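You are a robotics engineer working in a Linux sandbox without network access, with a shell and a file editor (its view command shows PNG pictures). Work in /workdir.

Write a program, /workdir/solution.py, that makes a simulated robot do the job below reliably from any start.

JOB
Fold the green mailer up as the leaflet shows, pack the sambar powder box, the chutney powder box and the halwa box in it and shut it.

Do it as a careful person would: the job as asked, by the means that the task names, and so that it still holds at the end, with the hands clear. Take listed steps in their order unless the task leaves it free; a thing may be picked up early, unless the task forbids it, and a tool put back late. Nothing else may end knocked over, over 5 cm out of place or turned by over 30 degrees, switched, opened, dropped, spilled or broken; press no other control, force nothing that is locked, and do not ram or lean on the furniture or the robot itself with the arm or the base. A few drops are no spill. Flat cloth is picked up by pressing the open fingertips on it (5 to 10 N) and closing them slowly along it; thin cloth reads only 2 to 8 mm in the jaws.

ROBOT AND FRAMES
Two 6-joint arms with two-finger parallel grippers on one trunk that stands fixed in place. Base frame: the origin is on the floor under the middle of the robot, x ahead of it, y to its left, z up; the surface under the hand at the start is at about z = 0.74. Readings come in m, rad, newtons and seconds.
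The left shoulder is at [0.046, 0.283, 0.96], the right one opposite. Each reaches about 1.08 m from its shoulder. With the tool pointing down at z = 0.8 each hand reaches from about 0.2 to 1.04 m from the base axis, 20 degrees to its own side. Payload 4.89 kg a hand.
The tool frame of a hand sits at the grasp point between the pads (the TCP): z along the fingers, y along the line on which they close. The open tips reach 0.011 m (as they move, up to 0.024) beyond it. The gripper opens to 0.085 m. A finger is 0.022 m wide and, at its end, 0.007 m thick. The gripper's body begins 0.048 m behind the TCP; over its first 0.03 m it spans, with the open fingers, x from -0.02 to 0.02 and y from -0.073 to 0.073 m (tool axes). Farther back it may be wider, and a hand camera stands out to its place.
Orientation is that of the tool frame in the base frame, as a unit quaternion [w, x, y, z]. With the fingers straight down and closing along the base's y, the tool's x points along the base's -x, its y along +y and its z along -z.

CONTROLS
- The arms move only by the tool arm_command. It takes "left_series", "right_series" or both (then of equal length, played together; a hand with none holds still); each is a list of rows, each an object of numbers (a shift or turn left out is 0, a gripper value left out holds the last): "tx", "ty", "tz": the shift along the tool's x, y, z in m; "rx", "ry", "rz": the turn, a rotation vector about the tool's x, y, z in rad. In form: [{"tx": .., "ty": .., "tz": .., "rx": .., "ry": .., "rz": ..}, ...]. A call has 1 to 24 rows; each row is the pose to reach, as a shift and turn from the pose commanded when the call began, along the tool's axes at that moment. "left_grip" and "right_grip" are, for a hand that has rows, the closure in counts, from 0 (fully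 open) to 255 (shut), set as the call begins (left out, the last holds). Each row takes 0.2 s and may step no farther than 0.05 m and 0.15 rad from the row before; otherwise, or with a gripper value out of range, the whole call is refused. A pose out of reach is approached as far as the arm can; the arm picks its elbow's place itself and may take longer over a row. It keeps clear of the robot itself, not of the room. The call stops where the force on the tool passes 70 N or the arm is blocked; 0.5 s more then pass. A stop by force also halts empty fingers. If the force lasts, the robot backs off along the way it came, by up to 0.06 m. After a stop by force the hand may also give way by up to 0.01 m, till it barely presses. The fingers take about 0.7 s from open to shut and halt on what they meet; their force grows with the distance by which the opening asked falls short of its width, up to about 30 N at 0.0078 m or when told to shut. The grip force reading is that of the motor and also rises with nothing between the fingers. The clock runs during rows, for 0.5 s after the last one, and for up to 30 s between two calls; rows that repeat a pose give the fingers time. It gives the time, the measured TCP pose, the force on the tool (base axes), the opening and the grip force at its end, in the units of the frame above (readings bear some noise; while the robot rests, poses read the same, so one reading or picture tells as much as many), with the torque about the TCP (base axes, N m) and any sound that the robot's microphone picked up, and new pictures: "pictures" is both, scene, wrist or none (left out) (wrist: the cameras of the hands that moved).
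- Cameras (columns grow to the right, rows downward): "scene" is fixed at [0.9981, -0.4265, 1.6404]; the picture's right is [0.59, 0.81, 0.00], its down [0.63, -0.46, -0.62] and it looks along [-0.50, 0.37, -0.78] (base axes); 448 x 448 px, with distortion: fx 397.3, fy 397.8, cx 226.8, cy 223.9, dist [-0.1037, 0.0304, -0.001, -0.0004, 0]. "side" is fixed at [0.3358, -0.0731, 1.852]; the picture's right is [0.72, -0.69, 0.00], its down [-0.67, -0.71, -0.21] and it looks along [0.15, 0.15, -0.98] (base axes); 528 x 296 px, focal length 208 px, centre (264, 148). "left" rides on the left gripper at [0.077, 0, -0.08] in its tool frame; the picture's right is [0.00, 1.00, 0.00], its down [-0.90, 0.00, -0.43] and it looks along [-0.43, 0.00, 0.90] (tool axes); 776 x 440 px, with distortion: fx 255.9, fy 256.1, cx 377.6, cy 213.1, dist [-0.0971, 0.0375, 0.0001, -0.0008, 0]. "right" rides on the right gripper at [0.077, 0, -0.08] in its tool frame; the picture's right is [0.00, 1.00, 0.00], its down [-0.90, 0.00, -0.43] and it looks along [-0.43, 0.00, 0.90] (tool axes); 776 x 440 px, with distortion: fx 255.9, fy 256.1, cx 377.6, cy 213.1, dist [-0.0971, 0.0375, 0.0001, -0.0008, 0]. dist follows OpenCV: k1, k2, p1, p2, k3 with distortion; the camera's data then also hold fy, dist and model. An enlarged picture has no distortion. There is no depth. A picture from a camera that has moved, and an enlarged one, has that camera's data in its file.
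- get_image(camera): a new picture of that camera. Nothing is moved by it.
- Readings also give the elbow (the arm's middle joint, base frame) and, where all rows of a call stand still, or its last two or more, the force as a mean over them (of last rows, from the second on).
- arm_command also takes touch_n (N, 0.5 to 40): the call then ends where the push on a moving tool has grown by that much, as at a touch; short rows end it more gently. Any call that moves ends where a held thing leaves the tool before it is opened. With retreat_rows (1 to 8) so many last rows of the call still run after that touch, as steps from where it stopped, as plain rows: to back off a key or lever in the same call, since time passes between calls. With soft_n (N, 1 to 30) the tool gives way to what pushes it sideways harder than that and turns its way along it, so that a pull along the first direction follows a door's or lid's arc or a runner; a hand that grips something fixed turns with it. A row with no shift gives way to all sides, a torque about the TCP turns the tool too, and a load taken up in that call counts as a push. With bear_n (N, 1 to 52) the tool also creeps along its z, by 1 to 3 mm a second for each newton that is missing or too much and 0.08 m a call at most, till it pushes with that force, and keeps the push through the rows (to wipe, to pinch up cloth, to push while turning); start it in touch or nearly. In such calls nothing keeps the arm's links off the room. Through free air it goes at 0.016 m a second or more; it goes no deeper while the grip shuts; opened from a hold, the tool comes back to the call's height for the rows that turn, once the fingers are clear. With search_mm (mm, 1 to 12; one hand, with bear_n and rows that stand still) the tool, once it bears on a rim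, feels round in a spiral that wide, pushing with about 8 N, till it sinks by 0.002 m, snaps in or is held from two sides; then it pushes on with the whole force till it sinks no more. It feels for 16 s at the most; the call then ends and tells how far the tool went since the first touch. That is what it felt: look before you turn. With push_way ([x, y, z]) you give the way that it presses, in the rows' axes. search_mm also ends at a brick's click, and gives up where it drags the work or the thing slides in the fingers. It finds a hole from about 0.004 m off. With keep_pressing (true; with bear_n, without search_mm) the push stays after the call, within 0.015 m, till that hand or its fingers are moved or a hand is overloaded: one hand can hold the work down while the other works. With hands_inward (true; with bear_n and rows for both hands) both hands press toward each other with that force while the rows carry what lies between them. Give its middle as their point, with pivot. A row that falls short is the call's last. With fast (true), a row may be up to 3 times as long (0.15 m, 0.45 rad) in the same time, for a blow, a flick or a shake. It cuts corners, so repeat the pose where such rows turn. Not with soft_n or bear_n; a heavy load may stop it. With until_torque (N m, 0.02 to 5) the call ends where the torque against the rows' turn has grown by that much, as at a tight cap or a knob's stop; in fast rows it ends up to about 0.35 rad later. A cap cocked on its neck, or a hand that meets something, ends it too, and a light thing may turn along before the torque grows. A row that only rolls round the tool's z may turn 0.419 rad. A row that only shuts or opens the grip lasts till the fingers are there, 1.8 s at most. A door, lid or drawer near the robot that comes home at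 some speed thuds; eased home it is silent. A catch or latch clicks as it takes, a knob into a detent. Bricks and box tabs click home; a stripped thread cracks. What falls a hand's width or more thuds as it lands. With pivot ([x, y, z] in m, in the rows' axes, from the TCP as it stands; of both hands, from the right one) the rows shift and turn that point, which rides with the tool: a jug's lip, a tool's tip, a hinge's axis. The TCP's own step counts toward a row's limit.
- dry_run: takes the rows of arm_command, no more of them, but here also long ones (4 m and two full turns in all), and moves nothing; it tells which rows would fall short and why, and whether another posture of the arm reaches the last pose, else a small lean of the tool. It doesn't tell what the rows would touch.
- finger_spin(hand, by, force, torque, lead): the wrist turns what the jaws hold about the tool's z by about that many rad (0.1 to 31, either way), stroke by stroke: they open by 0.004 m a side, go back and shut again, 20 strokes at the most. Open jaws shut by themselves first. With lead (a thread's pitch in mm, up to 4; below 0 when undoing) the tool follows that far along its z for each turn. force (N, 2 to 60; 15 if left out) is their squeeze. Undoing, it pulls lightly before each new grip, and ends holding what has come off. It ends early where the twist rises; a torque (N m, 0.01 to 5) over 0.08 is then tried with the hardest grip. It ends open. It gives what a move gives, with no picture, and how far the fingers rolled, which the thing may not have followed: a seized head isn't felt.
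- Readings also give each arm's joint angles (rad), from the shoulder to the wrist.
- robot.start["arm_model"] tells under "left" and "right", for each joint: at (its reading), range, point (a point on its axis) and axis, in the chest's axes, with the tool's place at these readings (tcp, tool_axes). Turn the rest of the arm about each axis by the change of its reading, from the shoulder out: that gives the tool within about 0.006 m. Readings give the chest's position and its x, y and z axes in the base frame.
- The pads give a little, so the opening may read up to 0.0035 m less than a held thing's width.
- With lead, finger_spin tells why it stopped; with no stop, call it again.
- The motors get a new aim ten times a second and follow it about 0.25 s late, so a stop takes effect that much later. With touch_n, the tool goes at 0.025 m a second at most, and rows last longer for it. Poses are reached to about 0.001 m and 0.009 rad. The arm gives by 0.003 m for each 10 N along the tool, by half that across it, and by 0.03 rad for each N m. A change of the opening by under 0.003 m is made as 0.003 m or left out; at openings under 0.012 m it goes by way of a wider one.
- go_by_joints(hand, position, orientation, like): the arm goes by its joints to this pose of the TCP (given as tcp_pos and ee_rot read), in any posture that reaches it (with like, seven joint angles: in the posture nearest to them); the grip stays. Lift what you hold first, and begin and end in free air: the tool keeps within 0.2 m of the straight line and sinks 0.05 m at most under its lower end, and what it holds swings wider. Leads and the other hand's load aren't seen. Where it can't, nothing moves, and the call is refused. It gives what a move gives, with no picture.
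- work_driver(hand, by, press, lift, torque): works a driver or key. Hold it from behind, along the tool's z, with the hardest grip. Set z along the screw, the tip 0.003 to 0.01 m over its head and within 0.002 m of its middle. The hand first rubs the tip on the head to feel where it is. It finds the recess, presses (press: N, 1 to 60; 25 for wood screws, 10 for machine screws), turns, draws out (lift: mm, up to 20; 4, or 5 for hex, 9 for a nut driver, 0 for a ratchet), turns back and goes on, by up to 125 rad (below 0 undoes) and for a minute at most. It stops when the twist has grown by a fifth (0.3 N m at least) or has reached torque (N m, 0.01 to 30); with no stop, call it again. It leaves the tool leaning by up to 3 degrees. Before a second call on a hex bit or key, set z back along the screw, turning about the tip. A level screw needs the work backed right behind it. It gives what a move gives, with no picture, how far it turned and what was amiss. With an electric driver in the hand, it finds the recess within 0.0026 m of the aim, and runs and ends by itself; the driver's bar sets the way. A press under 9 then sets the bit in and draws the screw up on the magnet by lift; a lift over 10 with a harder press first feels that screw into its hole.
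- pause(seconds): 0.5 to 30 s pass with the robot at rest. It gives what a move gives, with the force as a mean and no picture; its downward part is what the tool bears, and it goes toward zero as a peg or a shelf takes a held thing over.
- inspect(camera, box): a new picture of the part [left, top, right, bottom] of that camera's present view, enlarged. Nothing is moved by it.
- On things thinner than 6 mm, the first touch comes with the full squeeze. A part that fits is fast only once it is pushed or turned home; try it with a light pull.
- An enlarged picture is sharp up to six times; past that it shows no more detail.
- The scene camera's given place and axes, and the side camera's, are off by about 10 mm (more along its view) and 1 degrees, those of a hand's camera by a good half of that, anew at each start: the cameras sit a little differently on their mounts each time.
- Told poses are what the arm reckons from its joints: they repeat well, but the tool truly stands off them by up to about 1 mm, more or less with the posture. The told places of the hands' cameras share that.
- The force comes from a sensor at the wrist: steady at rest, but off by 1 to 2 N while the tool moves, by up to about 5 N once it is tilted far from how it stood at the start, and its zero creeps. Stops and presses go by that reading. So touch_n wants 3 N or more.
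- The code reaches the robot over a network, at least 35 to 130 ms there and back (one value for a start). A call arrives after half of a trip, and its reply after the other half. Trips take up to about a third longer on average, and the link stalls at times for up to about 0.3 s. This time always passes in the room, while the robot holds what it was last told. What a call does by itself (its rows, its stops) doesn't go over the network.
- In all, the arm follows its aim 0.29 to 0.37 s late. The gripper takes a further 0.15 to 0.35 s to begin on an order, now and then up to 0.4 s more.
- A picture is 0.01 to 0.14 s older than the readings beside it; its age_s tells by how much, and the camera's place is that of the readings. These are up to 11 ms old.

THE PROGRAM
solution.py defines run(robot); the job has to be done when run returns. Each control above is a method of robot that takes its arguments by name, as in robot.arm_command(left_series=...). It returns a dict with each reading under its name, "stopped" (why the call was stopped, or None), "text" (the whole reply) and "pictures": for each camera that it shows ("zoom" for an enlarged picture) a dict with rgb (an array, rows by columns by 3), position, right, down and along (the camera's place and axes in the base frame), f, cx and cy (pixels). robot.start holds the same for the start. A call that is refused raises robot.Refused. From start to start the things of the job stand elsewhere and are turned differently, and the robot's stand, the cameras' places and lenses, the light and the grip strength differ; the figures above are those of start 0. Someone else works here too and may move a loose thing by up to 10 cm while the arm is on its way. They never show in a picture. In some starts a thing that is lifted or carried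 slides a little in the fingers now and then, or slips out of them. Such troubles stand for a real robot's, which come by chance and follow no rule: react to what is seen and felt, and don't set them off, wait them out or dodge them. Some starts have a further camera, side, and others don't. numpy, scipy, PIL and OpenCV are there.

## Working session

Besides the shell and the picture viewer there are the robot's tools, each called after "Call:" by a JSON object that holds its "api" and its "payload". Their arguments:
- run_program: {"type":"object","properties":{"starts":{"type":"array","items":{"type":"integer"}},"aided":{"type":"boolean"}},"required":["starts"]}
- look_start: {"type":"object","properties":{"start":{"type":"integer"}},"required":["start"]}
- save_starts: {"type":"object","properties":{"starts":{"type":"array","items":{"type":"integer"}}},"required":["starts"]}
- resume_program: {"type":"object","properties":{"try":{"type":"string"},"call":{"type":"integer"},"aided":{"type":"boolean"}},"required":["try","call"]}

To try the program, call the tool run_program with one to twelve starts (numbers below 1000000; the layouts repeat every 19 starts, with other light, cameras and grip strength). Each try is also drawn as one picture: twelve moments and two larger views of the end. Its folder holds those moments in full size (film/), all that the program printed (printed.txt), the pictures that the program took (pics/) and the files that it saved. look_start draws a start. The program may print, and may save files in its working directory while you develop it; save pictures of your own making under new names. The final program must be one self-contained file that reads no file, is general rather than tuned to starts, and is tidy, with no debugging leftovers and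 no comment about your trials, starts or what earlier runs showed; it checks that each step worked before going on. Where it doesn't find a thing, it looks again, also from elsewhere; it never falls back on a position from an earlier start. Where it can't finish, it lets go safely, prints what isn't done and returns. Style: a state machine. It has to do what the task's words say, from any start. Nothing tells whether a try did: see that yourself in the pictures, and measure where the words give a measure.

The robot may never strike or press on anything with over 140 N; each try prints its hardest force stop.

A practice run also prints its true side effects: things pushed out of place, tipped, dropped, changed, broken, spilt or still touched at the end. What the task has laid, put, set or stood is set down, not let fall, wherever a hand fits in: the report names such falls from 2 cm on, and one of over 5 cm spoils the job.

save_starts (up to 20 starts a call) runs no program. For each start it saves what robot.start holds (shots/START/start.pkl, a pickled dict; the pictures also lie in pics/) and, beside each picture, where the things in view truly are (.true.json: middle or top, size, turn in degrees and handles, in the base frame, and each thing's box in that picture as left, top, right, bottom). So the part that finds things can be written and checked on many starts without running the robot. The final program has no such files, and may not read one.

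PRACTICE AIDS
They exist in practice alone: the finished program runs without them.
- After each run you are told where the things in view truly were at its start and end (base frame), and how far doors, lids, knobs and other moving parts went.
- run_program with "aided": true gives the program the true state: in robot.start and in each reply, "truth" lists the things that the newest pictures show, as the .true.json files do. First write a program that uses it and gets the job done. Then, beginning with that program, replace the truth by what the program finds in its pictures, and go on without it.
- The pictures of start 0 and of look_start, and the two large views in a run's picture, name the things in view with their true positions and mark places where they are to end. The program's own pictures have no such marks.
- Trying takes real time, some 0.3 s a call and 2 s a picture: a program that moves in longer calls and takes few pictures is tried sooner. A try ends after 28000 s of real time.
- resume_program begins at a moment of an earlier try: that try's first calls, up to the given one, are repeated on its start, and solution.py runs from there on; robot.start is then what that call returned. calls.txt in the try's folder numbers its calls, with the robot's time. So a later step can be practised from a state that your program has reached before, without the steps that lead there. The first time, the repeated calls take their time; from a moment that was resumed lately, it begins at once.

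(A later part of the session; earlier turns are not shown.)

```bash
cd /workdir && cat src/40_hands.py src/50_folding.py
```

```text
# ---------------------------------------------------------------- looking and holding

STIFFNESS = 2.3                         # N for each mm that a hand is held off its aim
CAMERA_PLACE = np.array([0.077, 0.0, -0.08])    # in the tool's frame
SURE, SEEN = 0.75, 0.45                 # shares of the model's edges that are found in the pictures


def other(hand):
    return "left" if hand == "right" else "right"


def looking_at(target, bearing, elevation, distance):
    """The hand's pose that has its camera look at a point (base frame), clear of the fingers."""
    axes = attitude(bearing, 78.0 - elevation, bearing)
    away = np.array([cos(elevation) * cos(bearing), cos(elevation) * sin(bearing), sin(elevation)])
    return target + distance * away - axes @ CAMERA_PLACE, axes


class Hands:
    """What is known of the scene, and the moves that all steps share, told in the mailer's frame."""

    def __init__(self, arms):
        self.arms = arms
        self.mounts = {hand: np.zeros(6) for hand in HANDS}
        self.frame = None
        self.angles = {}
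        self.locked = set()
        self.boxes = {}
        self.table = None

    def pose(self, point, axes, tool_point=None):
        return self.frame.pose(point, axes, tool_point)

    def where(self, hand, tool_point):
        place, axes = self.arms.pose(hand)
        return self.frame.from_base(place + axes @ tool_point / 1000.0)

    def push(self, hand):
        """The force with which a hand pushes."""
        return -self.frame.axes.T @ self.arms.force(hand)

    def spot(self, name, x, y, **angles):
        return on_panel({**self.angles, **angles}, name, x, y)[0]

    def angle(self, name):
        return self.angles.get(name, 0.0)

    def shift(self, hand, vector, **options):
        return self.arms.shift(hand, self.frame.axes @ vector / 1000.0, **options)

    def follow(self, hand, poses, gap=None, **options):
        self.follow_all({hand: poses}, gap, **options)

    def follow_all(self, ways, gap=None, **options):
        stopped = self.arms.move(ways, gap, **options)
        if stopped:
            raise Trouble(f"a move was stopped ({stopped})")

    def over(self, hand, pose, height):
        """The way to a pose that goes up, across at a height (mm) and down."""
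        (here, axes), level = self.arms.aim[hand], TABLE_Z + height / 1000.0
        way = [(np.r_[here[:2], level], axes)] if here[2] < level else []
        return way + ([(np.r_[pose[0][:2], level], pose[1])] if pose[0][2] < level else []) + [pose]

    def reach(self, hand, pose, gap=None, height=130.0):
        self.follow(hand, self.over(hand, pose, height), gap)

    def views(self, *hands):
        self.arms.rest()
        return [View(self.arms.picture(hand), self.mounts[hand]) for hand in hands]

    def views_from(self, poses, height=200.0):
        self.follow_all({hand: self.over(hand, pose, height) for hand, pose in poses.items()}, 0.0)
        return self.views(*poses)

    def station(self, hand, bearing=115.0, elevation=50.0, distance=0.4):
        """Where a hand stands to look at the mailer."""
        return looking_at(self.frame.to_base((0, 40, 30)), -SIDES[hand] * bearing, elevation, distance)

    def measure(self, views, *unsure):
        """Fit the mailer to some pictures, trying all angles for the unsure creases; tells whether it fits."""
        free = [name for name in self.angles if name not in self.locked]
        fits = []
        for lost in (False, True):
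            shape = Shape(self.frame, self.angles)
            shape, share = fit_shape(views, search_place(views, shape) if lost else shape, free)
            for name in unsure:
                shape = search_angle(views, shape, name)
            fits.append(fit_shape(views, shape, free) if unsure else (shape, share))
            if fits[0][1] > SURE:
                break
        shape, share = max(fits, key=lambda fit: fit[1])
        if share > SEEN:
            self.frame, self.angles = shape.frame, shape.angles
        return share > SEEN

    def look(self, hands=HANDS, *unsure):
        """Measure the mailer from the hands' stations, and from other places if need be."""
        for stand in ((), (100.0, 62.0, 0.45), (135.0, 42.0, 0.36)):
            views = self.views_from({hand: self.station(hand, *stand) for hand in hands})
            if self.measure(views, *unsure):
                return views
        raise Trouble("the mailer does not look as it should")

    def touch_down(self, hand, depth):
        if not self.shift(hand, -depth * UP, touch_n=4.0):
            raise Trouble(f"the {hand} hand felt nothing under it")

    def hold(self, hand, point, axes, gap, force, height=130.0):
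        """Pin the mailer to the table with the fingertips, and have the other hand see that it lies still."""
        above = [self.pose(np.add(point, z * UP), axes, leading_corner(axes, -UP, gap)) for z in (20, 9, 5)]
        self.follow(hand, self.over(hand, above[0], height) + above[1:], gap)
        self.touch_down(hand, 12.0)
        self.arms.loaded[hand] = True
        along = self.frame.axes.T @ self.arms.aim[hand][1][:, 2]
        self.shift(hand, unit(along - 0.7 * UP) * force / 2.5)
        missing = -force * UP - self.push(hand)
        if np.linalg.norm(missing) > 0.15 * force:
            self.shift(hand, missing / 3.0)
        expected = self.frame
        self.look([other(hand)])
        if not self.frame.is_near(expected, 12.0, 5.0):
            raise Trouble("the mailer has been moved")

    def unload(self, hand):
        """The pose at which a pressing hand stands, to go to before it is lifted."""
        self.arms.loaded[hand] = False
        place, axes = self.arms.pose(hand)
        return place + 0.002 * UP, axes

    def let_go(self, *hands, height=110.0):
        poses = {hand: self.unload(hand) for hand in hands}
        self.follow_all({hand: [(place, axes), (place + height / 1000.0 * UP, axes)] for hand, (place, axes) in poses.items()})

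    def pinch(self, hand, goal=None):
        """Take the front wall between the fingers, and slide the mailer to a goal; gives the grip."""
        side = SIDES[hand]
        point, axes = np.array([55.0 * side, -HALF_WIDTH, 32.0]), attitude(90 - 90 * side)
        self.reach(hand, self.pose(self.spot("front", 55.0 * side, -LID_Y + 8) * (1, 1, 0) + 32 * UP, axes), 44.0)
        self.follow(hand, [self.pose(point, axes)], 0.0)
        self.arms.rest()
        self.arms.loaded[hand] = True
        self.note(f"pinched {self.arms.gap(hand):.1f}")
        if not 1.2 < self.arms.gap(hand) < 5.0:
            raise Trouble("the front wall is not between the fingers")
        self.angles["front"] = 90.0
        if goal and not self.frame.is_near(goal, 10.0, 2.0):
            self.follow(hand, [frame.pose(point, axes) for frame in self.frame.way_to(goal)])
            self.frame = goal
        return point, axes

    def unpinch(self, hand):
        self.arms.grip(hand, 30.0)
        self.arms.loaded[hand] = False
        self.shift(hand, 90 * UP)

    def note(self, text):
        pass
# ---------------------------------------------------------------- folding

DWELL = 6.0                             # s for which a fold is kept, so that it takes its set
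ROLL_TILT = 12.0                        # degrees by which the hand that rolls a side wall leans to the front
ROLL_GAP = 40.0                         # mm between the fingers that wipe a side wall down
BLANK_ENDS = np.array([[(205, 0, CARD), (-205, 0, CARD)], [(0, 266, CARD), (0, -88, CARD)],
                       [(120, 190, CARD), (-130, -88, CARD)], [(-120, 190, CARD), (130, -88, CARD)]])


class Folding(Hands):
    """The moves that make the tray."""

    def slide_blank(self, goal):
        """Press on two far ends of the flat blank, and take it towards a goal; a sixth of a turn at most."""
        missing = wrap(goal.yaw - self.frame.yaw)
        swing = missing / max(1, np.ceil(abs(missing) / 64.0))
        start, end = self.frame.to_base(MIDDLE), goal.to_base(MIDDLE)
        turning = min(end[0], self.table.turning_x()) if abs(swing) > 12 else end[0]
        corner = (turning, start[1]) if turning < start[0] else (start[0], end[1])
        stops = [Frame(*start[:2], -swing / 2), Frame(*corner, -swing / 2), Frame(turning, end[1], -swing / 2),
                 Frame(turning, end[1], swing / 2)] + [Frame(*end[:2], swing / 2)] * int(swing == missing)
        pairs = stops[0].from_base(self.frame.to_base(BLANK_ENDS))
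        ends = max(pairs, key=lambda pair: abs(unit(pair[0] - pair[1])[1]))
        spots = dict(zip(HANDS, sorted(ends, key=lambda spot: -spot[1])))

        def pressing(hand, frame, z):
            return frame.pose(spots[hand] + z * UP, attitude(-150 * SIDES[hand]))

        self.follow_all({hand: self.over(hand, pressing(hand, stops[0], 20), 120.0)
                         + [pressing(hand, stops[0], z) for z in (9, 5)] for hand in HANDS}, 0.0)
        if not self.arms.move({hand: [pressing(hand, stops[0], -7)] for hand in HANDS}, touch_n=4.0):
            raise Trouble("the hands felt nothing under them")
        expected = self.frame
        if not self.measure(self.views(*HANDS)) or not self.frame.is_near(expected, 12.0, 5.0):
            raise Trouble("the mailer has been moved")
        self.arms.loaded = dict.fromkeys(HANDS, True)
        frames = stops[:1] * 2 + [frame for one, two in zip(stops, stops[1:]) for frame in one.way_to(two)]
        self.follow_all({hand: [pressing(hand, frame, -4) for frame in frames] for hand in HANDS})
        self.frame = Frame(stops[-1].x, stops[-1].y, self.frame.yaw + swing).moved(*-MIDDLE[:2])
        self.note("slid")
        self.let_go(*HANDS)

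    def prise(self, hand, edge, inward, radius, force, last=60.0):
        """Bend a short flat flap up by its cut edge, on the friction of the fingertips."""
        edge, inward = np.array([*edge, 0.0]), np.array([*inward, 0.0])
        axes = attitude(np.degrees(np.arctan2(-inward[1], -inward[0])))
        corner = leading_corner(axes, inward)

        def at(point):
            return self.pose(point, axes, corner)

        outside = edge - 8 * inward
        self.follow(hand, self.over(hand, at(outside + 15 * UP), 90.0)
                    + [at(outside + z * UP) for z in (8, 5, 3.5, 2, 0.5, -1, -2.5)], 0.0)
        self.arms.loaded[hand] = True
        edge[2] = outside[2] = self.where(hand, corner)[2] + 0.3
        self.follow(hand, [at(outside), at(edge + inward * force / STIFFNESS)], step=0.006)
        found = (self.where(hand, corner) - edge) @ inward
        felt = self.push(hand) @ inward
        lead = (2 * force - felt) / STIFFNESS - found
        self.note(f"edge found {found:.1f} felt {felt:.1f} lead {lead:.1f} level {edge[2]:.1f}")
        edge += found * inward

        def raised(angle):
            return edge + radius * ((1 - cos(angle)) * inward + sin(angle) * UP)

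        self.follow(hand, [at(raised(a) + lead * (cos(0.8 * a) * inward - sin(0.8 * a) * UP))
                           for a in span(0, last, 5)])
        self.note("prised")
        self.follow(hand, [at(raised(last - 10) - 6 * inward), at(outside + 45 * UP)])
        self.arms.loaded[hand] = False

    def swing(self, hand, wall, x, end, shape):
        """Bring a fingertip under the raised end of a wall and push the wall upright."""
        way = -1 if wall == "front" else 1
        poses = []
        for angle in span(self.angles[wall], 100, 5):
            axes = attitude(90 * way, np.interp(angle, (0, 50), (10, 18)), 90 * way)
            edge = self.spot(end[0], x, end[1], **shape(angle))
            overlap = min(np.interp(angle, (30, 100), (25, 18)), edge[2] - 4.0)
            poses.append(self.pose(edge + overlap * axes[:, 2], axes, tip(0, -PAD_HALF_WIDTH)))
        outside = (poses[0][0] + self.frame.axes @ (0, 0.012 * way, 0), poses[0][1])
        above = [(outside[0] + z * UP, outside[1]) for z in (0.018, 0.008, 0.003, 0.0)]
        self.follow(hand, self.over(hand, above[0], 70.0) + above[1:] + poses, 0.0)
        self.note("swung")

    def overbend(self, hand, wall, x, last=149.0):
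        """Lay an upright wall far over and keep it there, so that it springs back to upright."""
        way = -1 if wall == "front" else 1

        def behind(angle):
            axes = attitude(90 * way, np.interp(angle, (60, 100, 140), (35, 18, 10)), 90 * way)
            point = self.spot(wall, x, way * (LID_Y - 7), **{wall: angle})
            return self.pose(point - (0, way, 0), axes, tip(0, -PAD_HALF_WIDTH))

        self.follow(hand, [behind(angle) for angle in span(102, last, 7)])
        self.arms.loaded[hand] = True
        self.arms.rest(DWELL)
        self.note("overbent")
        place, axes = behind(70)
        self.follow(hand, [behind(angle) for angle in span(last - 10, 70, 14)]
                    + [(place + self.frame.axes @ (0, 0.025 * way, 0.02), axes)])
        self.arms.loaded[hand] = False
        self.angles[wall] = 86.0

    def raise_front(self):
        self.hold("right", (20, 25, CARD), attitude(90, 22, 90), OPEN, 38.0)
        if self.angle("front") < 12:
            self.prise("left", (-26, -LID_Y), (0, 1), HEIGHT, 15.0)
            self.angles["front"] = 25.0
            self.look(["left"], "front")
        if self.angle("front") >= 12:
            self.swing("left", "front", -26.0, ("front", -LID_Y), lambda angle: {"front": angle})
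            self.overbend("left", "front", -26.0)
        self.let_go(*HANDS)

    def raise_tuck(self):
        self.hold("left", (-15, 150, CARD), attitude(-90, 18, -90), OPEN, 38.0)
        self.prise("right", (20, END_Y), (0, -1), END_Y - TUCK_Y, 14.0, 55.0)
        self.angles["tuck"] = 24.0
        self.let_go(*HANDS)

    def raise_back(self):
        self.hold("left", (-158, -15, CARD), attitude(180, 30, 180), 40.0, 30.0)
        self.angles = {"back": 0.0, "lid": 0.0, **self.angles}
        self.swing("right", "back", -30.0, ("tuck", END_Y), lambda angle: {"back": angle, "lid": min(angle, 10.0)})
        corner = self.spot("lid", -30, TUCK_Y, back=100, lid=8) + (0, 2, 0)
        self.follow("right", [self.pose(corner, attitude(90, 18, 90), tip(0, -PAD_HALF_WIDTH))])
        self.overbend("right", "back", -30.0)
        self.angles["lid"] = 3.0
        self.follow("right", [self.pose((230, 130, 110), attitude(0, 20, 0))])
        self.let_go("left")

    def sideways(self, hand, lean, bearing=0.0):
        """Tool axes for a hand that reaches in from its own side, the camera to the front."""
        side = SIDES[hand]
        return turn("z", side * bearing) @ attitude(-90, lean, 90 - 90 * side)

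    def fold_ear(self, hand, wall):
        side, way = SIDES[hand], (-1 if wall == "front" else 1)
        name = f"{hand} {wall} ear"
        radius = 42 if wall == "back" else 35
        axes = self.sideways(hand, 54, -8 if wall == "back" else 0)

        def behind(angle):
            point, panel = on_panel({**self.angles, name: angle}, name, side * (EAR_X + radius), way * (HALF_WIDTH + 17))
            corner = leading_corner(axes, panel[:, 2])
            point[2] = 11.0 + (axes @ (corner - leading_corner(axes, -UP)))[2]
            return self.pose(point + np.interp(angle, (110, 150), (0, 2)) * panel[:, 2], axes, corner)

        def drawn_back(pose, by):
            return pose[0] - by * pose[1][:, 2], pose[1]

        poses = [behind(angle) for angle in span(-30, 152, 10)]
        self.follow(hand, self.over(hand, drawn_back(poses[0], 0.07), 110.0) + poses, 0.0)
        self.arms.rest(DWELL)
        self.follow(hand, [behind(angle) for angle in span(135, 80, 18)] + [drawn_back(behind(80), 0.09)])
        self.angles[name] = 89.0

    def square_back(self, hand):
        """Push the back wall up against the stop that its ear makes."""
        side = SIDES[hand]
        axes = self.sideways(hand, 54, 28)
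        corner = leading_corner(axes, np.array([0.0, -1.0, 0.0]))

        def behind(y, x=88.0):
            return self.pose((side * x, HALF_WIDTH + y, 48), axes, corner)

        self.follow(hand, [behind(0, 210), behind(35, 170), behind(22), behind(8), behind(-3)])
        self.arms.rest(DWELL)
        self.follow(hand, [behind(25), behind(35, 170), behind(0, 220)])

    def raise_flap(self, hand, grip):
        """Tip the tray, put a finger under the side flap and stand the flap up."""
        side, holder = SIDES[hand], other(hand)
        edge = np.array([-side * HALF_LENGTH, 0.0, 0.0])
        inward = np.array([-side, 0.0, 0.0])

        def tipped(angle):
            tilt = turn("y", -side * angle)
            return self.pose(edge + tilt @ (grip[0] - edge), tilt @ grip[1])

        def under(angle, gap=0.0):
            axes = (turn("x", np.interp(angle, (35, 85), (5, ROLL_TILT)))
                    @ attitude(-90, np.interp(angle, (25, 80), (35, 0)), 90 - 90 * side))
            bends = {f"{hand} outer": angle, f"{hand} top": 3, f"{hand} inner": 3}
            end = on_panel(bends, f"{hand} inner", side * END_X, 0.0)[0]
            back = tip(gap, 0, np.sign(inward @ axes[:, 1]) * (gap / 2 + PAD_THICKNESS))
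            return self.pose(end + 18 * axes[:, 2], axes, back)

        first = under(17)
        outside = (first[0] - self.frame.axes @ inward * 0.025, first[1])
        self.follow(hand, self.over(hand, outside, 120.0), 0.0)
        self.follow(holder, [tipped(angle) for angle in (3, 6, 9)])
        self.follow(hand, [first, under(20)])
        self.arms.loaded[hand] = True
        self.follow_all({holder: [tipped(angle) for angle in (7, 5, 3, 1.5, 0)],
                         hand: [under(angle) for angle in (22, 24, 26, 28, 30)]})
        self.follow(hand, [under(angle) for angle in span(36, 72, 9)])
        self.follow(hand, [under(angle, ROLL_GAP) for angle in (76, 80, 85, 90)], ROLL_GAP)
        self.note("upright")

    def roll_flap(self, hand):
        """Wipe the upright flap's upper half in and down, and press its tabs home with the palm."""
        side = SIDES[hand]
        upright, leaning = (turn("x", tilt) @ attitude(-90) for tilt in (ROLL_TILT, 38.0))
        way = np.sign(-side * upright[0, 1])

        def on_wall(bend):
            bends = {f"{hand} outer": 90, f"{hand} top": 0.62 * bend, f"{hand} inner": 0.38 * bend}
            point = on_panel(bends, f"{hand} inner", side * (INNER_X + ROLL_GAP - 2), 0.0)[0]
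            return self.pose(point, upright, tip(ROLL_GAP, PAD_HALF_WIDTH, way * (ROLL_GAP / 2 + PAD_THICKNESS)))

        def astride(gap, *heights, axes=upright, y=0.0):
            outer_pad = tip(gap, PAD_HALF_WIDTH, -way * gap / 2)
            return [self.pose((side * (HALF_LENGTH + 2), y, z), axes, outer_pad) for z in heights]

        def low(gap, *heights):
            return astride(gap, *heights, axes=leaning, y=12.0)

        self.follow(hand, [on_wall(bend) for bend in span(12, 82, 14)] + astride(ROLL_GAP, 66, 54, 42, 30))
        self.note("wiped")
        self.follow(hand, astride(29, 28, 28), 29.0)
        clicks = self.arms.clicks
        for squeeze in (8.3, 9.3, 7.3, 8.3):
            self.follow(hand, astride(19, 28, 29, 30), 19.0)
            self.note(f"gap {self.arms.gap(hand):.1f}")
            self.follow(hand, astride(11, *span(32, 42, 2)), 3.0)
            self.note(f"gap {self.arms.gap(hand):.1f}")
            self.follow(hand, astride(12, 40, 38) + low(12, 34, 22, 15), 12.5)
            self.follow(hand, low(10, 15, 15, 15, 11, 7, 4), squeeze)
            self.note(f"gap {self.arms.gap(hand):.1f}")
            if self.arms.gap(hand) < 12.0:
                self.shift(hand, -UP * np.clip(42.0 + self.push(hand)[2], 0.0, 35.0) / STIFFNESS, step=0.003)
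            self.note(f"pressed, gap {self.arms.gap(hand):.1f} z {self.where(hand, tip(9, 11))[2]:.1f}")
            self.follow(hand, low(12, 12, 20, 38), 15.0)
            if self.arms.clicks >= clicks + 2:
                break
        self.arms.loaded[hand] = False
        self.follow(hand, low(14, 50, 90), 26.0)
        self.angles.update({f"{hand} outer": 89.5, f"{hand} top": 86.0, f"{hand} inner": 94.0})
        self.note("rolled")
        return self.arms.clicks > clicks
```

```bash
cd /workdir && cat src/60_packing.py src/70_closing.py src/80_job.py
```

```text
# ---------------------------------------------------------------- packing

BOX_AXES = attitude(-90, 15, -90)       # a box is held across its width, clear of the open lid
BOX_Y = 3.5
GRIP_HEIGHT = 8.0                       # mm from a held box's bottom to the fingertips


def facing(hand, box):
    """Of a box's two frames, the one that the wrist reaches more easily."""
    return Frame(box.x, box.y, wrap(2 * box.yaw, 2 * (ROLL_MIDDLE[hand] - 90)) / 2)


def gripping(frame, name, z):
    return frame.pose((0, 0, GRIP_HEIGHT + z), BOX_AXES, tip(BOXES[name][1]))


class Packing(Folding):
    """The moves with the boxes."""

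    def hand_for(self, name):
        return "left" if self.boxes[name].y > self.frame.y else "right"

    def see_box(self, hand, name, near, z=0.0):
        """Where a box is, if it is close to where it is expected (z: of its bottom); else None."""
        box, contrast = fit_box(self.views(hand)[0], name, near, BOX_HEIGHT + z, 15.0, 18.0)
        self.note(f"{name} seen {near.from_base(box.origin)[:2]} {box.yaw - near.yaw:.1f} contrast {contrast:.2f}")
        return box if contrast > CLEAR else None

    def find_box(self, name):
        """Look for a box from above its last known place, then all over the table."""
        last = self.boxes.pop(name, None)
        targets = [(last.x, last.y)] if last else []
        for x, y in targets + [(0.5, 0.4), (0.5, -0.4), (0.75, 0.35), (0.75, -0.35), (0.4, 0.1), (0.7, -0.1)]:
            hand = "left" if y > 0 else "right"
            pose = looking_at(np.array([x, y, TABLE_Z]), -SIDES[hand] * 150.0, 68.0, 0.42)
            self.boxes.update(search_boxes(self.views_from({hand: pose}, 290.0), [name]))
            self.follow(hand, [self.station(hand)])
            if name in self.boxes:
                return
        raise Trouble(f"the {name} box is nowhere to be seen")

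    def pick(self, hand, name):
        """Take a box across its width; tells whether it is in the fingers."""
        width = BOXES[name][1]
        box = facing(hand, self.boxes[name])
        self.follow(hand, self.over(hand, gripping(box, name, 45), 110.0 if abs(box.y) > 0.3 else 280.0), width + 26)
        box = self.see_box(hand, name, box)
        if box:
            self.follow(hand, [gripping(box, name, 22)])
            touched = self.arms.go(hand, [gripping(box, name, 0)], touch_n=5.0)
            seen = self.see_box(hand, name, box)
            if seen and not touched and seen.is_near(box, 6.0, 6.0):
                self.follow(hand, [gripping(seen, name, 0)] * 3, width - 7)
                self.note(f"gripped {self.arms.gap(hand):.1f}")
                if abs(self.arms.gap(hand) - width) < 3.0:
                    self.boxes[name] = seen
                    self.arms.carrying = True
                    return True
                self.arms.grip(hand, width + 20)
        self.shift(hand, 60 * UP)
        return False

    def carry(self, hand, name, poses):
        stopped = self.arms.go(hand, poses)
        if stopped or abs(self.arms.gap(hand) - BOXES[name][1]) > 4.0:
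            raise Trouble(f"the {name} box has slipped")

    def set_down(self, hand, name, frame, floor, opening):
        """Lower the held box till it stands, and open the fingers."""
        self.carry(hand, name, [gripping(frame, name, floor + 10)])
        self.touch_down(hand, 15.0)
        self.note(f"down {self.where(hand, tip(BOXES[name][1]))}")
        self.arms.carrying = False
        self.arms.grip(hand, BOXES[name][1] + opening)
        self.follow(hand, [gripping(frame, name, floor + 22)])
        self.boxes[name] = frame

    def set_aside(self, hand, name, spot):
        start = self.boxes[name]
        self.carry(hand, name, [gripping(frame, name, 26) for frame in [start] + start.way_to(spot)[1::2] + [spot]])
        self.set_down(hand, name, spot, 0.0, 16.0)

    def put(self, hand, name, x):
        """Carry the held box round the open lid and stand it in the tray."""
        def at(x, y, z):
            return gripping(self.frame.moved(x, y), name, z)

        start = self.boxes[name]
        self.carry(hand, name, [gripping(start, name, 30), at(SIDES[hand] * 290, -14, 30), at(SIDES[hand] * 200, -14, 80)])
        held = self.see_box(hand, name, self.frame.moved(SIDES[hand] * 200, -14), 80)
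        if held is None:
            raise Trouble(f"the {name} box does not sit right in the fingers")
        y = BOX_Y - 14 - self.frame.from_base(held.origin)[1]
        self.carry(hand, name, [at(x, y - 17, 80), at(x, y - 5, 68), at(x, y, 42)])
        self.set_down(hand, name, self.frame.moved(x, y), CARD, 5.0)
        self.follow(hand, [at(x, -25, 90)])

    def spread(self, hand):
        """Push the first two boxes apart with the backs of the opening fingers."""
        def at(y, z, gap):
            return self.pose((0, y, z), BOX_AXES, tip(gap))

        self.follow(hand, [at(-25, 95, 0), at(BOX_Y, 40, 0), at(BOX_Y, 12, 0)], 0.0)
        for gap in (20, 38, 56):
            self.follow(hand, [at(BOX_Y, 12, gap)], gap)
        self.follow(hand, [at(BOX_Y, 12, 56)], 48.0)
        self.follow(hand, [at(BOX_Y, 35, 48), at(-25, 95, 48)])

    def gather(self, hand):
        """Slide the outer boxes in towards the middle one, with the fingertips on their tops."""
        def at(x, y, z):
            return self.pose((x, y, z), BOX_AXES, tip(0, PAD_HALF_WIDTH))

        self.follow(hand, [at(0, -25, 95)], 0.0)
        for side in (-1, 1):
            self.follow(hand, [at(side * 54, BOX_Y, 55), at(side * 58, BOX_Y, 30)])
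            self.touch_down(hand, 12.0)
            level = self.where(hand, tip(0, PAD_HALF_WIDTH))[2] - 1.5
            self.arms.loaded[hand] = True
            self.follow(hand, [at(side * x, BOX_Y, level) for x in (58, 54, 50, 46, 43, 43)])
            self.arms.loaded[hand] = False
            self.follow(hand, [at(side * 43, BOX_Y, 50)])
        self.follow(hand, [at(20, -25, 95)])
# ---------------------------------------------------------------- closing

STRADDLE_GAP = 46.0


class Closing(Packing):
    """The moves that shut the mailer."""

    def bend_tuck(self, hand, last=110.0):
        """Press on the end of the tuck flap from above, and take it round its crease."""
        axes = attitude(-90)

        def on(angle, sunk):
            late = np.interp(angle, (60, 100), (0, 1))
            return self.pose(self.spot("tuck", 0, END_Y - 7 * late, tuck=angle) - sunk * UP, axes, tip(0, -8 * late))

        first = self.angle("tuck")
        self.follow(hand, self.over(hand, on(first, -25), 290.0) + [on(first, -8), on(first, 0), on(first, 3)], 0.0)
        self.arms.loaded[hand] = True
        self.note("on the tuck")
        self.follow(hand, [on(angle, np.interp(angle, (30, 80), (4, 1))) for angle in span(first, last, 6)])
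        self.arms.rest(DWELL)
        self.note("tuck over")
        self.arms.loaded[hand] = False
        self.follow(hand, [on(angle, 0) for angle in span(last - 10, 60, 10)] + [on(55, -50)])
        self.angles["tuck"] = 62.0

    def fold_wing(self, hand, last=158.0):
        side, name = SIDES[hand], f"{hand} wing"
        axes = self.sideways(hand, 58, -10)

        def behind(angle):
            point, panel = on_panel({**self.angles, name: angle}, name, side * (WING_X + 40), 174.0)
            overshoot = np.interp(angle, (0, 60, 100, 150), (0, 4, 0, 10))
            return self.pose(point + overshoot * panel[:, 2], axes, leading_corner(axes, panel[:, 2]))

        def drawn_back(pose, by):
            return pose[0] - by * pose[1][:, 2], pose[1]

        poses = [behind(angle) for angle in span(-40, last, 10)]
        self.follow(hand, self.over(hand, drawn_back(poses[0], 0.08), 150.0) + poses, 0.0)
        self.arms.rest(DWELL)
        self.note("wing over")
        self.follow(hand, [behind(angle) for angle in span(140, 80, 20)] + [drawn_back(behind(80), 0.12)])
        self.angles[name] = 95.0

    def straddle(self, lid, tuck, camera, forward=0.0):
        """The pose with one fingertip on the lid and the other on the tuck flap."""
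        angles = {**self.angles, "lid": lid - self.angles["back"], "tuck": tuck}
        front = on_panel(angles, "tuck", 0.0, TUCK_Y + 38)[0]
        corner, panel = on_panel(angles, "lid", 0.0, TUCK_Y)
        along, across = (front - corner) @ panel[:, 1], (front - corner) @ panel[:, 2]
        rear = corner + (along - np.sqrt(STRADDLE_GAP ** 2 - across ** 2)) * panel[:, 1]
        line = unit(front - rear)
        axes = turn("x", np.degrees(np.arctan2(-line[2], -line[1]))) @ attitude(camera)
        return self.pose((front + rear) / 2 + forward * panel[:, 1], axes, tip(STRADDLE_GAP))

    def lower_lid(self, hand):
        """Bring the lid down with the tuck flap held in, so that the flap enters behind the front wall."""
        camera = 90 - 90 * SIDES[hand]
        lid, tuck = self.angle("back") + self.angle("lid"), self.angle("tuck")
        first = self.straddle(lid, tuck - 8, camera)
        self.follow(hand, self.over(hand, (first[0] - 0.05 * first[1][:, 2], first[1]), 280.0) + [first], STRADDLE_GAP)
        self.arms.loaded[hand] = True
        self.note("astride")
        bends = ((lid, lid + 20, 135, 152, 160), (tuck, 92, 108, 108, 103))
        self.follow(hand, [self.straddle(angle, np.interp(angle, *bends), camera) for angle in span(lid, 158, 3.5)])
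        self.note("entered")
        self.follow(hand, [self.straddle(158, 104, camera, forward) for forward in (5, 10, 15)]
                    + [self.straddle(angle, 104, camera, 15) for angle in span(161, 171, 3)])
        self.note("lowered")
        self.arms.loaded[hand] = False
        self.follow(hand, [self.straddle(angle, 104, camera, 15) for angle in span(166, 146, 7)])
        self.shift(hand, 50 * UP)
        self.angles.update(lid=171.0 - self.angle("back"), tuck=98.0)

    def press_lid(self, hand):
        def at(z):
            return self.pose((0, -38, z), attitude(-90))

        self.follow(hand, self.over(hand, at(105), 170.0) + [at(z) for z in (95, 85, 78)], 0.0)
        self.arms.go(hand, [at(HEIGHT - 1.5)], touch_n=14.0)
        self.arms.rest(DWELL)
        self.note("pressed")
        self.follow(hand, [at(75), at(130)])
        self.angles.update(lid=180.0 - self.angle("back"), tuck=91.0)
# ---------------------------------------------------------------- the job

# state: (what it does, how often it may be entered)
STATES = {
    "survey": ("finding the mailer and the boxes", 3),
    "clear": ("setting the boxes aside", 10),
    "align": ("turning the blank to face the robot", 7),
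    "front": ("folding the front wall", 5),
    "back": ("folding the back wall", 7),
    "ears": ("folding the ears", 7),
    "sides": ("rolling the side walls", 7),
    "pack": ("packing the boxes", 12),
    "wings": ("folding the lid's wings", 7),
    "shut": ("shutting the lid", 6),
}
SURVEY_STANDS = (((0.40, 0.30), 180.0, 78.0), ((0.60, 0.06), 90.0, 55.0), ((0.68, 0.22), 180.0, 52.0))


class Job(Closing):
    """The state machine. Each state does one thing, measures the result and names the next state."""

    def __init__(self, arms):
        super().__init__(arms)
        self.entered = Counter()
        self.packed = []

    def run(self, state="survey"):
        while state != "done":
            self.entered[state] += 1
            if self.entered[state] > STATES[state][1]:
                left = list(STATES)[list(STATES).index(state):]
                print("Not done:", ", ".join(STATES[name][0] for name in left))
                return
            try:
                state = getattr(self, state)()
            except Trouble as trouble:
                print(f"While {STATES[state][0]}: {trouble}")
                self.recover()
        print("The mailer is folded, packed and shut.")

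    def recover(self):
        self.note("recover")
        raise SystemExit

    def survey(self):
        """Calibrate the hand cameras on the blank, and map the table."""
        views, nearer = [], 0.04 * (self.entered["survey"] - 1)
        for (x, y), bearing, elevation in SURVEY_STANDS:
            views += self.views_from({hand: looking_at(np.array([x + nearer, -side * y, TABLE_Z]), -side * bearing, elevation, 0.46)
                                      for hand, side in SIDES.items()}, 300.0)
        blank, share = fit_shape(views, search_blank(views), mounts=list(self.mounts.values()))
        if share < 0.8:
            return "survey"
        self.frame = blank.frame
        self.boxes = search_boxes(views, BOXES)
        for name in BOXES.keys() - self.boxes.keys():
            self.find_box(name)
        self.table = Table(views, self.frame, self.boxes.values())
        self.note(f"surveyed {share:.2f} near {self.table.near:.3f} far {self.table.far[88:152].min():.3f} turning {self.table.turning_x():.3f} {self.mounts}")
        return "clear"

    def clear(self):
        crowding = [name for name, box in self.boxes.items() if abs(box.y) < WORKING_HALF_WIDTH]
        if not crowding:
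            self.look()
            return "align"
        name = max(crowding, key=lambda key: abs(self.boxes[key].y))
        hand = self.hand_for(name)
        spot = self.table.parking(self.boxes[name], [box for key, box in self.boxes.items() if key != name], self.frame)
        if self.pick(hand, name):
            self.set_aside(hand, name, spot)
        else:
            self.find_box(name)
        return "clear"

    def align(self):
        goal = self.table.place(0.52, 0.16, 0.315)
        if self.frame.is_near(goal, 12.0, 4.0):
            return "front"
        self.slide_blank(goal)
        self.look()
        return "align"

    def front(self):
        self.raise_front()
        self.look(HANDS, "front")
        return "back" if self.angle("front") > 76 else "front"

    def back(self):
        goal = self.table.place(0.47, 0.085, 0.345)
        if not self.frame.is_near(goal, 12.0, 4.0):
            self.pinch("left", goal)
            self.unpinch("left")
            self.look()
        if self.angle("tuck") < 12:
            self.raise_tuck()
            self.look(HANDS, "tuck")
        if self.angle("tuck") >= 12:
            self.raise_back()
            self.look(HANDS, "back")
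        return "ears" if self.angle("back") > 76 else "back"

    def ears(self):
        for hand in ("right", "left"):
            for _ in range(3):
                walls = [wall for wall in ("back", "front") if self.angle(f"{hand} {wall} ear") < 78]
                if not walls:
                    break
                if not self.arms.loaded[other(hand)]:
                    self.pinch(other(hand), self.table.place(0.47, 0.085, 0.25))
                    self.look([hand])
                for wall in walls:
                    self.fold_ear(hand, wall)
                self.look([hand], *(f"{hand} {wall} ear" for wall in walls))
            else:
                raise Trouble(f"the {hand} ears do not stay in")
            if self.arms.loaded[other(hand)]:
                self.unpinch(other(hand))
                self.look()
        return "sides"

    def sides(self):
        hand = next(hand for hand in ("right", "left") if f"{hand} inner" not in self.locked)
        grip = self.pinch(other(hand), self.table.place(0.47, 0.085, 0.25))
        self.look([hand])
        if self.angle("back") < 86:
            self.square_back(hand)
            self.note("squared")
        self.raise_flap(hand, grip)
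        clicked = self.roll_flap(hand)
        self.unpinch(other(hand))
        self.look()
        if not clicked:
            raise Trouble(f"the {hand} wall's tabs did not click home")
        self.locked.update(f"{hand} {part}" for part in ("outer", "top", "inner", "front ear", "back ear"))
        return "pack" if f"{other(hand)} inner" in self.locked else "sides"

    def pack(self):
        name = next(name for name in BOXES if name not in self.packed)
        hand = self.hand_for(name)
        if not self.pick(hand, name):
            self.find_box(name)
            return "pack"
        self.put(hand, name, (-38, 38, 0)[len(self.packed)])
        self.packed.append(name)
        if len(self.packed) == 2:
            self.spread(hand)
        if len(self.packed) == 3:
            self.gather(hand)
        self.look()
        return "wings" if len(self.packed) == 3 else "pack"

    def wings(self):
        for hand in ("right", "left"):
            if self.angle(f"{hand} wing") < 88:
                self.pinch(other(hand))
                self.look([hand])
                self.fold_wing(hand)
                self.unpinch(other(hand))
                self.look(HANDS, f"{hand} wing")
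                return "wings"
        return "shut"

    def shut(self):
        if self.angle("tuck") < 48:
            self.bend_tuck("left")
            self.look(HANDS, "tuck")
            return "shut"
        if self.angle("back") + self.angle("lid") < 160:
            self.follow("right", [self.station("right", 100.0, 40.0, 0.45)])
            self.lower_lid("left")
            self.look(HANDS, "lid")
            return "shut"
        self.press_lid("left")
        self.look(HANDS, "lid")
        return "done" if self.angle("back") + self.angle("lid") > 175 else "shut"


def run(robot):
    Job(Arms(robot)).run()
```

```bash
cd /workdir && cat dev/harness.py dev/t4.py dev/mk.sh dev/out.sh dev/show.py dev/off.py; ls runs/040_start18 runs/040_start18/film; cat runs/040_start18/log.txt | cut -c1-260
```

```text
import glob, pickle, time, json, os
for _f in sorted(glob.glob('/workdir/src/*.py')): exec(compile(open(_f).read(),_f,'exec'))
np.set_printoptions(precision=1,suppress=True,linewidth=220)
TN={'front wall':'front','back wall':'back','lid':'lid','tuck flap':'tuck'}
TC={'front':(0,-91.8),'back':(0,92),'lid':(0,182.3),'tuck':(0,269.1)}
for _s,_k in SIDES.items():
    for a,b,c in (('front ear','front ear',(132,-90.8)),('back ear','back ear',(132,90.7)),('lid wing','wing',(120.5,183.3)),('outer wall','outer',(140,0)),('wall top','top',(174.9,0)),('inner wall','inner',(209.2,0))):
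        TN[f'{_s} {a}']=f'{_s} {b}'; TC[f'{_s} {b}']=(_k*c[0],c[1])
def short(n): return ''.join(w[0] for w in n.split()).upper() if ' ' in n else n
class Spy:
    """counts calls, keeps the truth"""
    def __init__(s,robot,n0=0):
        s.r=robot; s.last={}; s.fresh={}; s.start=robot.start; s.Refused=robot.Refused; s.n=n0; s.T={}; s.ALL={}; s.ang={}; s.take(robot.start); s.t0=time.time(); s.quiet=True; s.terse=n0>=110
    def take(s,r):
        s.last={**s.last,**r}
        if r.get('truth'):
            s.T={t['name']:t for t in r['truth']}
            s.ALL.update(s.T)
            s.fresh={TN[t['name'][13:]]:t['now'] for t in r['truth'] if 'now' in t}
            s.ang.update(s.fresh)
    def __getattr__(s,k):
        f=getattr(s.r,k)
        def g(**kw):
            r=f(**kw); s.n+=1; s.take(r)
            if r.get('stopped') and 'touch_n' not in kw and not ('left the tool' in r['stopped'] and s.quiet): print('  !! call',s.n,r['stopped'][:260])
            for h in HANDS:
                q=r.get(h+'_joint angles')
                if q and h+'_series' in kw and (abs(q[6])>2.95 or q[3]<0.25 or q[3]>2.75 or q[4]<-1.05 or q[4]>4.65 or abs(q[5]-1.57)>1.3): print('  jj call',s.n,h,q)
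            for l in r.get('text','').split('\n'):
                if 'short' in l or 'sound' in l or 'click' in l or 'thud' in l or 'heard' in l: print('  ~~ call',s.n,l[:200])
            return r
        return g
    def frame(s):
        m=s.T['green mailer']; A=[(0,0)]; B=[m['centre'][:2]]
        for n,t in s.T.items():
            if 'now' not in t: continue
            k=TN[n[13:]]; ch=[]; c=k
            while c!='base': ch.append(c); c=PANELS[c][0]
            if all(c in s.fresh for c in ch):
                A.append(on_panel(s.fresh,k,*TC[k],1.5)[0][:2]/1000); B.append(t['centre'][:2])
        A=np.array(A);B=np.array(B)
        if len(A)<3: return Frame(*m['centre'][:2],m['yaw'])
        a=A-A.mean(0);b=B-B.mean(0)
        th=np.degrees(np.arctan2((a[:,0]*b[:,1]-a[:,1]*b[:,0]).sum(),(a*b).sum()))
        return Frame(*(B.mean(0)-turn('z',th)[:2,:2]@A.mean(0)),th)
    def log(s,tag='',fr=None,keys=None):
        if not s.T or 'green mailer' not in s.T: print(f'[{s.n}]',tag); return
        f=s.frame(); fr=fr or f; r=s.last
        F=' '.join(f"{h[0].upper()}{fr.axes.T@np.array(r[h+'_contact_force'])}" for h in HANDS if h+'_contact_force' in r)
        an=' '.join(f'{short(k)}={v:.0f}' for k,v in sorted(s.fresh.items()) if abs(v)>=1.6 and not (k.split()[-1] in ('outer','top','inner') and keys is None and s.terse) and not ('ear' in k and (86<v<92 or -11<v<0)) and (keys is None or any(q in k for q in keys)))
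        m=s.T['green mailer']
        print(f'[{s.n}] {tag} | {F} | d{fr.from_base(f.origin)[:2]} {wrap(f.yaw-fr.yaw):.1f} t{m["tilt"]} | {an}')
def dev(robot,n0=0,state=None,cheat=False):
    R=Spy(robot,n0); R.terse=False
    if 'left_tcp_pos' not in R.start: R.start=R.pause(seconds=0.5)
    class Dev(Job):
        def note(s,t):
            R.terse=len(s.locked)>=10
            if s.frame is None: print(t)
            else: R.log(t,s.frame)
        def views(s,*hands):
            s.arms.rest(); out=[]; fresh={}; T={}
            for h in hands:
                p=s.arms.picture(h); v=View(p,s.mounts[h]); v.hand=h; v.n=R.n; v.pic=p; out.append(v)
                fresh.update(getattr(R,'fresh',{})); T.update(R.T)
            R.fresh=fresh; R.T=T
            return out
        def dump(s,views,**k):
            pickle.dump(dict(pics=[(v.hand,v.pic) for v in views],mounts=s.mounts,T=R.T,ang=dict(R.ang),**k),open(f'look{R.n:03d}.pkl','wb'))
        def measure(s,views,*unsure):
            before=(vars(s.frame),dict(s.angles),set(s.locked)); ok=super().measure(views,*unsure)
            tf=R.frame() if 'green mailer' in R.T else None
            s.dump(views,before=before,unsure=unsure,tf=tf and vars(tf))
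            o=' '.join(f"{short(k)}={v:.0f}"+(f"({R.fresh[k]:.0f})" if k in getattr(R,'fresh',{}) and abs(v-R.fresh[k])>1.5 else '' if k in getattr(R,'fresh',{}) else '?') for k,v in s.angles.items() if k not in s.locked)
            e=f'err{s.frame.from_base(tf.origin)[:2]} {wrap(tf.yaw-s.frame.yaw):.1f}' if tf else ''
            print(f"[{R.n}] look{len(views)} {'' if ok else 'FAILED'} q{LAST[0]:.2f} {s.frame.x:.3f} {s.frame.y:.3f} {s.frame.yaw:.0f} {e} {o}")
            if cheat and tf: s.frame=tf; s.angles.update({k:v for k,v in R.fresh.items() if k in s.angles}); ok=True
            return ok
        def save(s,name):
            pickle.dump(dict(frame=s.frame and vars(s.frame),angles=s.angles,locked=s.locked,boxes={k:vars(b) for k,b in s.boxes.items()},table=s.table and vars(s.table),mounts=s.mounts,packed=s.packed,state=name),open(f'state{R.n:03d}.pkl','wb'))
        def load(s,path):
            d=pickle.load(open(path,'rb')); F=lambda v:Frame(v['x'],v['y'],v['yaw'])
            s.frame=F(d['frame']); s.angles=d['angles']; s.locked=d['locked']; s.boxes={k:F(b) for k,b in d['boxes'].items()}; s.mounts=d['mounts']; s.packed=d['packed']
            s.table=Table.__new__(Table); vars(s.table).update(d['table']); return d['state']
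        def truth_boxes(s):
            print('   ',*[f"{n} {s.frame.from_base(t['centre'])} {wrap(2*(t['yaw']+90-s.frame.yaw))/2:.0f} t{t.get('tilt')}" for n in BOXES for k,t in R.ALL.items() if k.startswith(n)])
        def pic(s,box=(100,120,370,390),cam='scene'): R.inspect(camera=cam,box=list(box))
    def wrapstate(name):
        def f(s):
            print(f'== {name} at call {R.n}, {R.last.get("time",0):.0f} s'); s.save(name)
            if name in getattr(s,'stop',()): raise SystemExit
            return getattr(Job,name)(s)
        setattr(Dev,name,f)
    for n in STATES: wrapstate(n)
    class DevArms(Arms):
        def move(s,ways,*a,**k):
            r=super().move(ways,*a,**k)
            for h in ways:
                p,ax=s.pose(h); e=np.linalg.norm(p-s.aim[h][0])*1000; f=np.linalg.norm(s.force(h)); er=np.degrees(Rotation.from_matrix(ax.T@s.aim[h][1]).magnitude())
                if e>3+f/1.5 or er>2+f/8: print(f'  SHORT call {R.n} {h} {e:.0f} mm {er:.0f} deg',R.last[h+'_joint angles'])
            return r
    j=Dev(DevArms(R))
    if state: j.first=j.load(glob.glob(f'/workdir/runs/{state}_*/**/state{n0:03d}.pkl',recursive=True)[0])
    return R,j
LAST=[0]
_fit=fit_shape
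def fit_shape(*a,**k):
    r=_fit(*a,**k); LAST[0]=r[1]; return r
def guarded(f):
    def run(robot):
        import sys,traceback; out=sys.stdout; sys.stdout=open('log.txt','w',buffering=1)
        try: f(robot)
        except SystemExit: print('EXIT')
        except Trouble as e:
            import traceback; print('TROUBLE',e,[f'{x.name}:{x.lineno}' for x in traceback.extract_tb(e.__traceback__)][2:])
        except Exception: print(traceback.format_exc()[-700:])
        sys.stdout.close(); sys.stdout=out
    return run
@guarded
def run(robot):
    R,j=dev(robot,51,'038',cheat=True); j.run(j.first)
#!/bin/bash
cat > /workdir/solution.py <<EOT
exec(open('/workdir/dev/harness.py').read())
$(cat /workdir/dev/$1.py)
EOT
#!/bin/bash
d=$(ls -d /workdir/runs/${3:-}* | tail -1); echo $d; cut -c1-${2:-200} $d/log.txt | head -${1:-120}
import sys,glob,os
from PIL import Image
run=sorted(glob.glob('/workdir/runs/*'))[-1] if len(sys.argv)<2 or sys.argv[1]=='-' else glob.glob(f'/workdir/runs/{sys.argv[1]}*')[0]
pat=sys.argv[2] if len(sys.argv)>2 else 'zoom'
fs=[f for f in sorted(glob.glob(run+'/pics/*.png')) if any(p in os.path.basename(f) for p in pat.split(',')) and not os.path.basename(f).startswith('000')]
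if len(sys.argv)>3: fs=eval('fs['+sys.argv[3]+']')
H=int(os.environ.get('H',380))
ims=[Image.open(f) for f in fs]; ims=[i.resize((i.width*H//i.height,H)) for i in ims]
W=1560; x=y=0; pos=[]
for i in ims:
    if x+i.width>W: x=0;y+=H
    pos.append((x,y)); x+=i.width
m=Image.new('RGB',(W if y else x,y+H))
for i,p in zip(ims,pos): m.paste(i,p)
m.save('/tmp/a.png'); print([os.path.basename(f)[:-4] for f in fs])
import glob,json,sys,time,os
for _f in sorted(glob.glob('/workdir/src/*.py')): exec(compile(open(_f).read(),_f,'exec'))
from PIL import Image
np.set_printoptions(precision=2,suppress=True,linewidth=220)
def pic(path):
    path=path.replace('.png',''); c=json.load(open(path+'.json')); c['rgb']=np.array(Image.open(path+'.png').convert('RGB')); return c
def truth(s):
    return {t['name'].split()[0] if 'box' in t['name'] else t['name']:t for f in glob.glob(f'/workdir/shots/{s}/pics/*.true.json') for t in json.load(open(f))['things']}
def overlay(view,shape,reach=3,scale=1):
    im=cv2.resize(view.rgb.astype(np.uint8),None,fx=scale,fy=scale,interpolation=cv2.INTER_CUBIC)
    for p in view.project(shape.points(RIM_PANEL,RIM_PLACE)): cv2.circle(im,tuple(((p+.5)*scale).astype(int).tolist()),0,(0,0,255),-1)
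    pa,sp,tg,no,n=shape.edges(view,reach)
    for p,t,nn in zip(view.project(shape.points(pa,sp)),tg,no):
        cv2.circle(im,tuple(((t+.5)*scale).astype(int).tolist()),1,(255,255,0) if abs((p-t)@nn)<1.5 else (255,0,0),-1)
    return im
runs/040_start18:
calls.txt
film
film.png
log.txt
look056.pkl
pics
printed.txt
solution.py
state051.pkl

runs/040_start18/film:
00_75s.png
01_75s.png
02_80s.png
03_80s.png
04_80s.png
05_80s.png
06_85s.png
07_85s.png
08_85s.png
09_85s.png
10_85s.png
11_85s.png
== align at call 51, 75 s
[56] look2  q0.78 0.619 -0.134 87 err[ 3.6 -0.5] 0.2 
  !! call 57 stopped in row 17 (left hand): the force on the tool passed its limit at 70 N (the readings are from after the stop); the commanded pose is now the measured one
While turning the blank to face the robot: a move was stopped (stopped in row 17 (left hand): the force on the tool passed its limit at 70 N (the readings are from after the stop); the commanded pose is now the measured one)
[57] recover | L[ 0.4 -0.5  0.4] R[ 0.4  0.3 -0.4] | d[83.4 29. ] -7.7 t0 | 
EXIT
```

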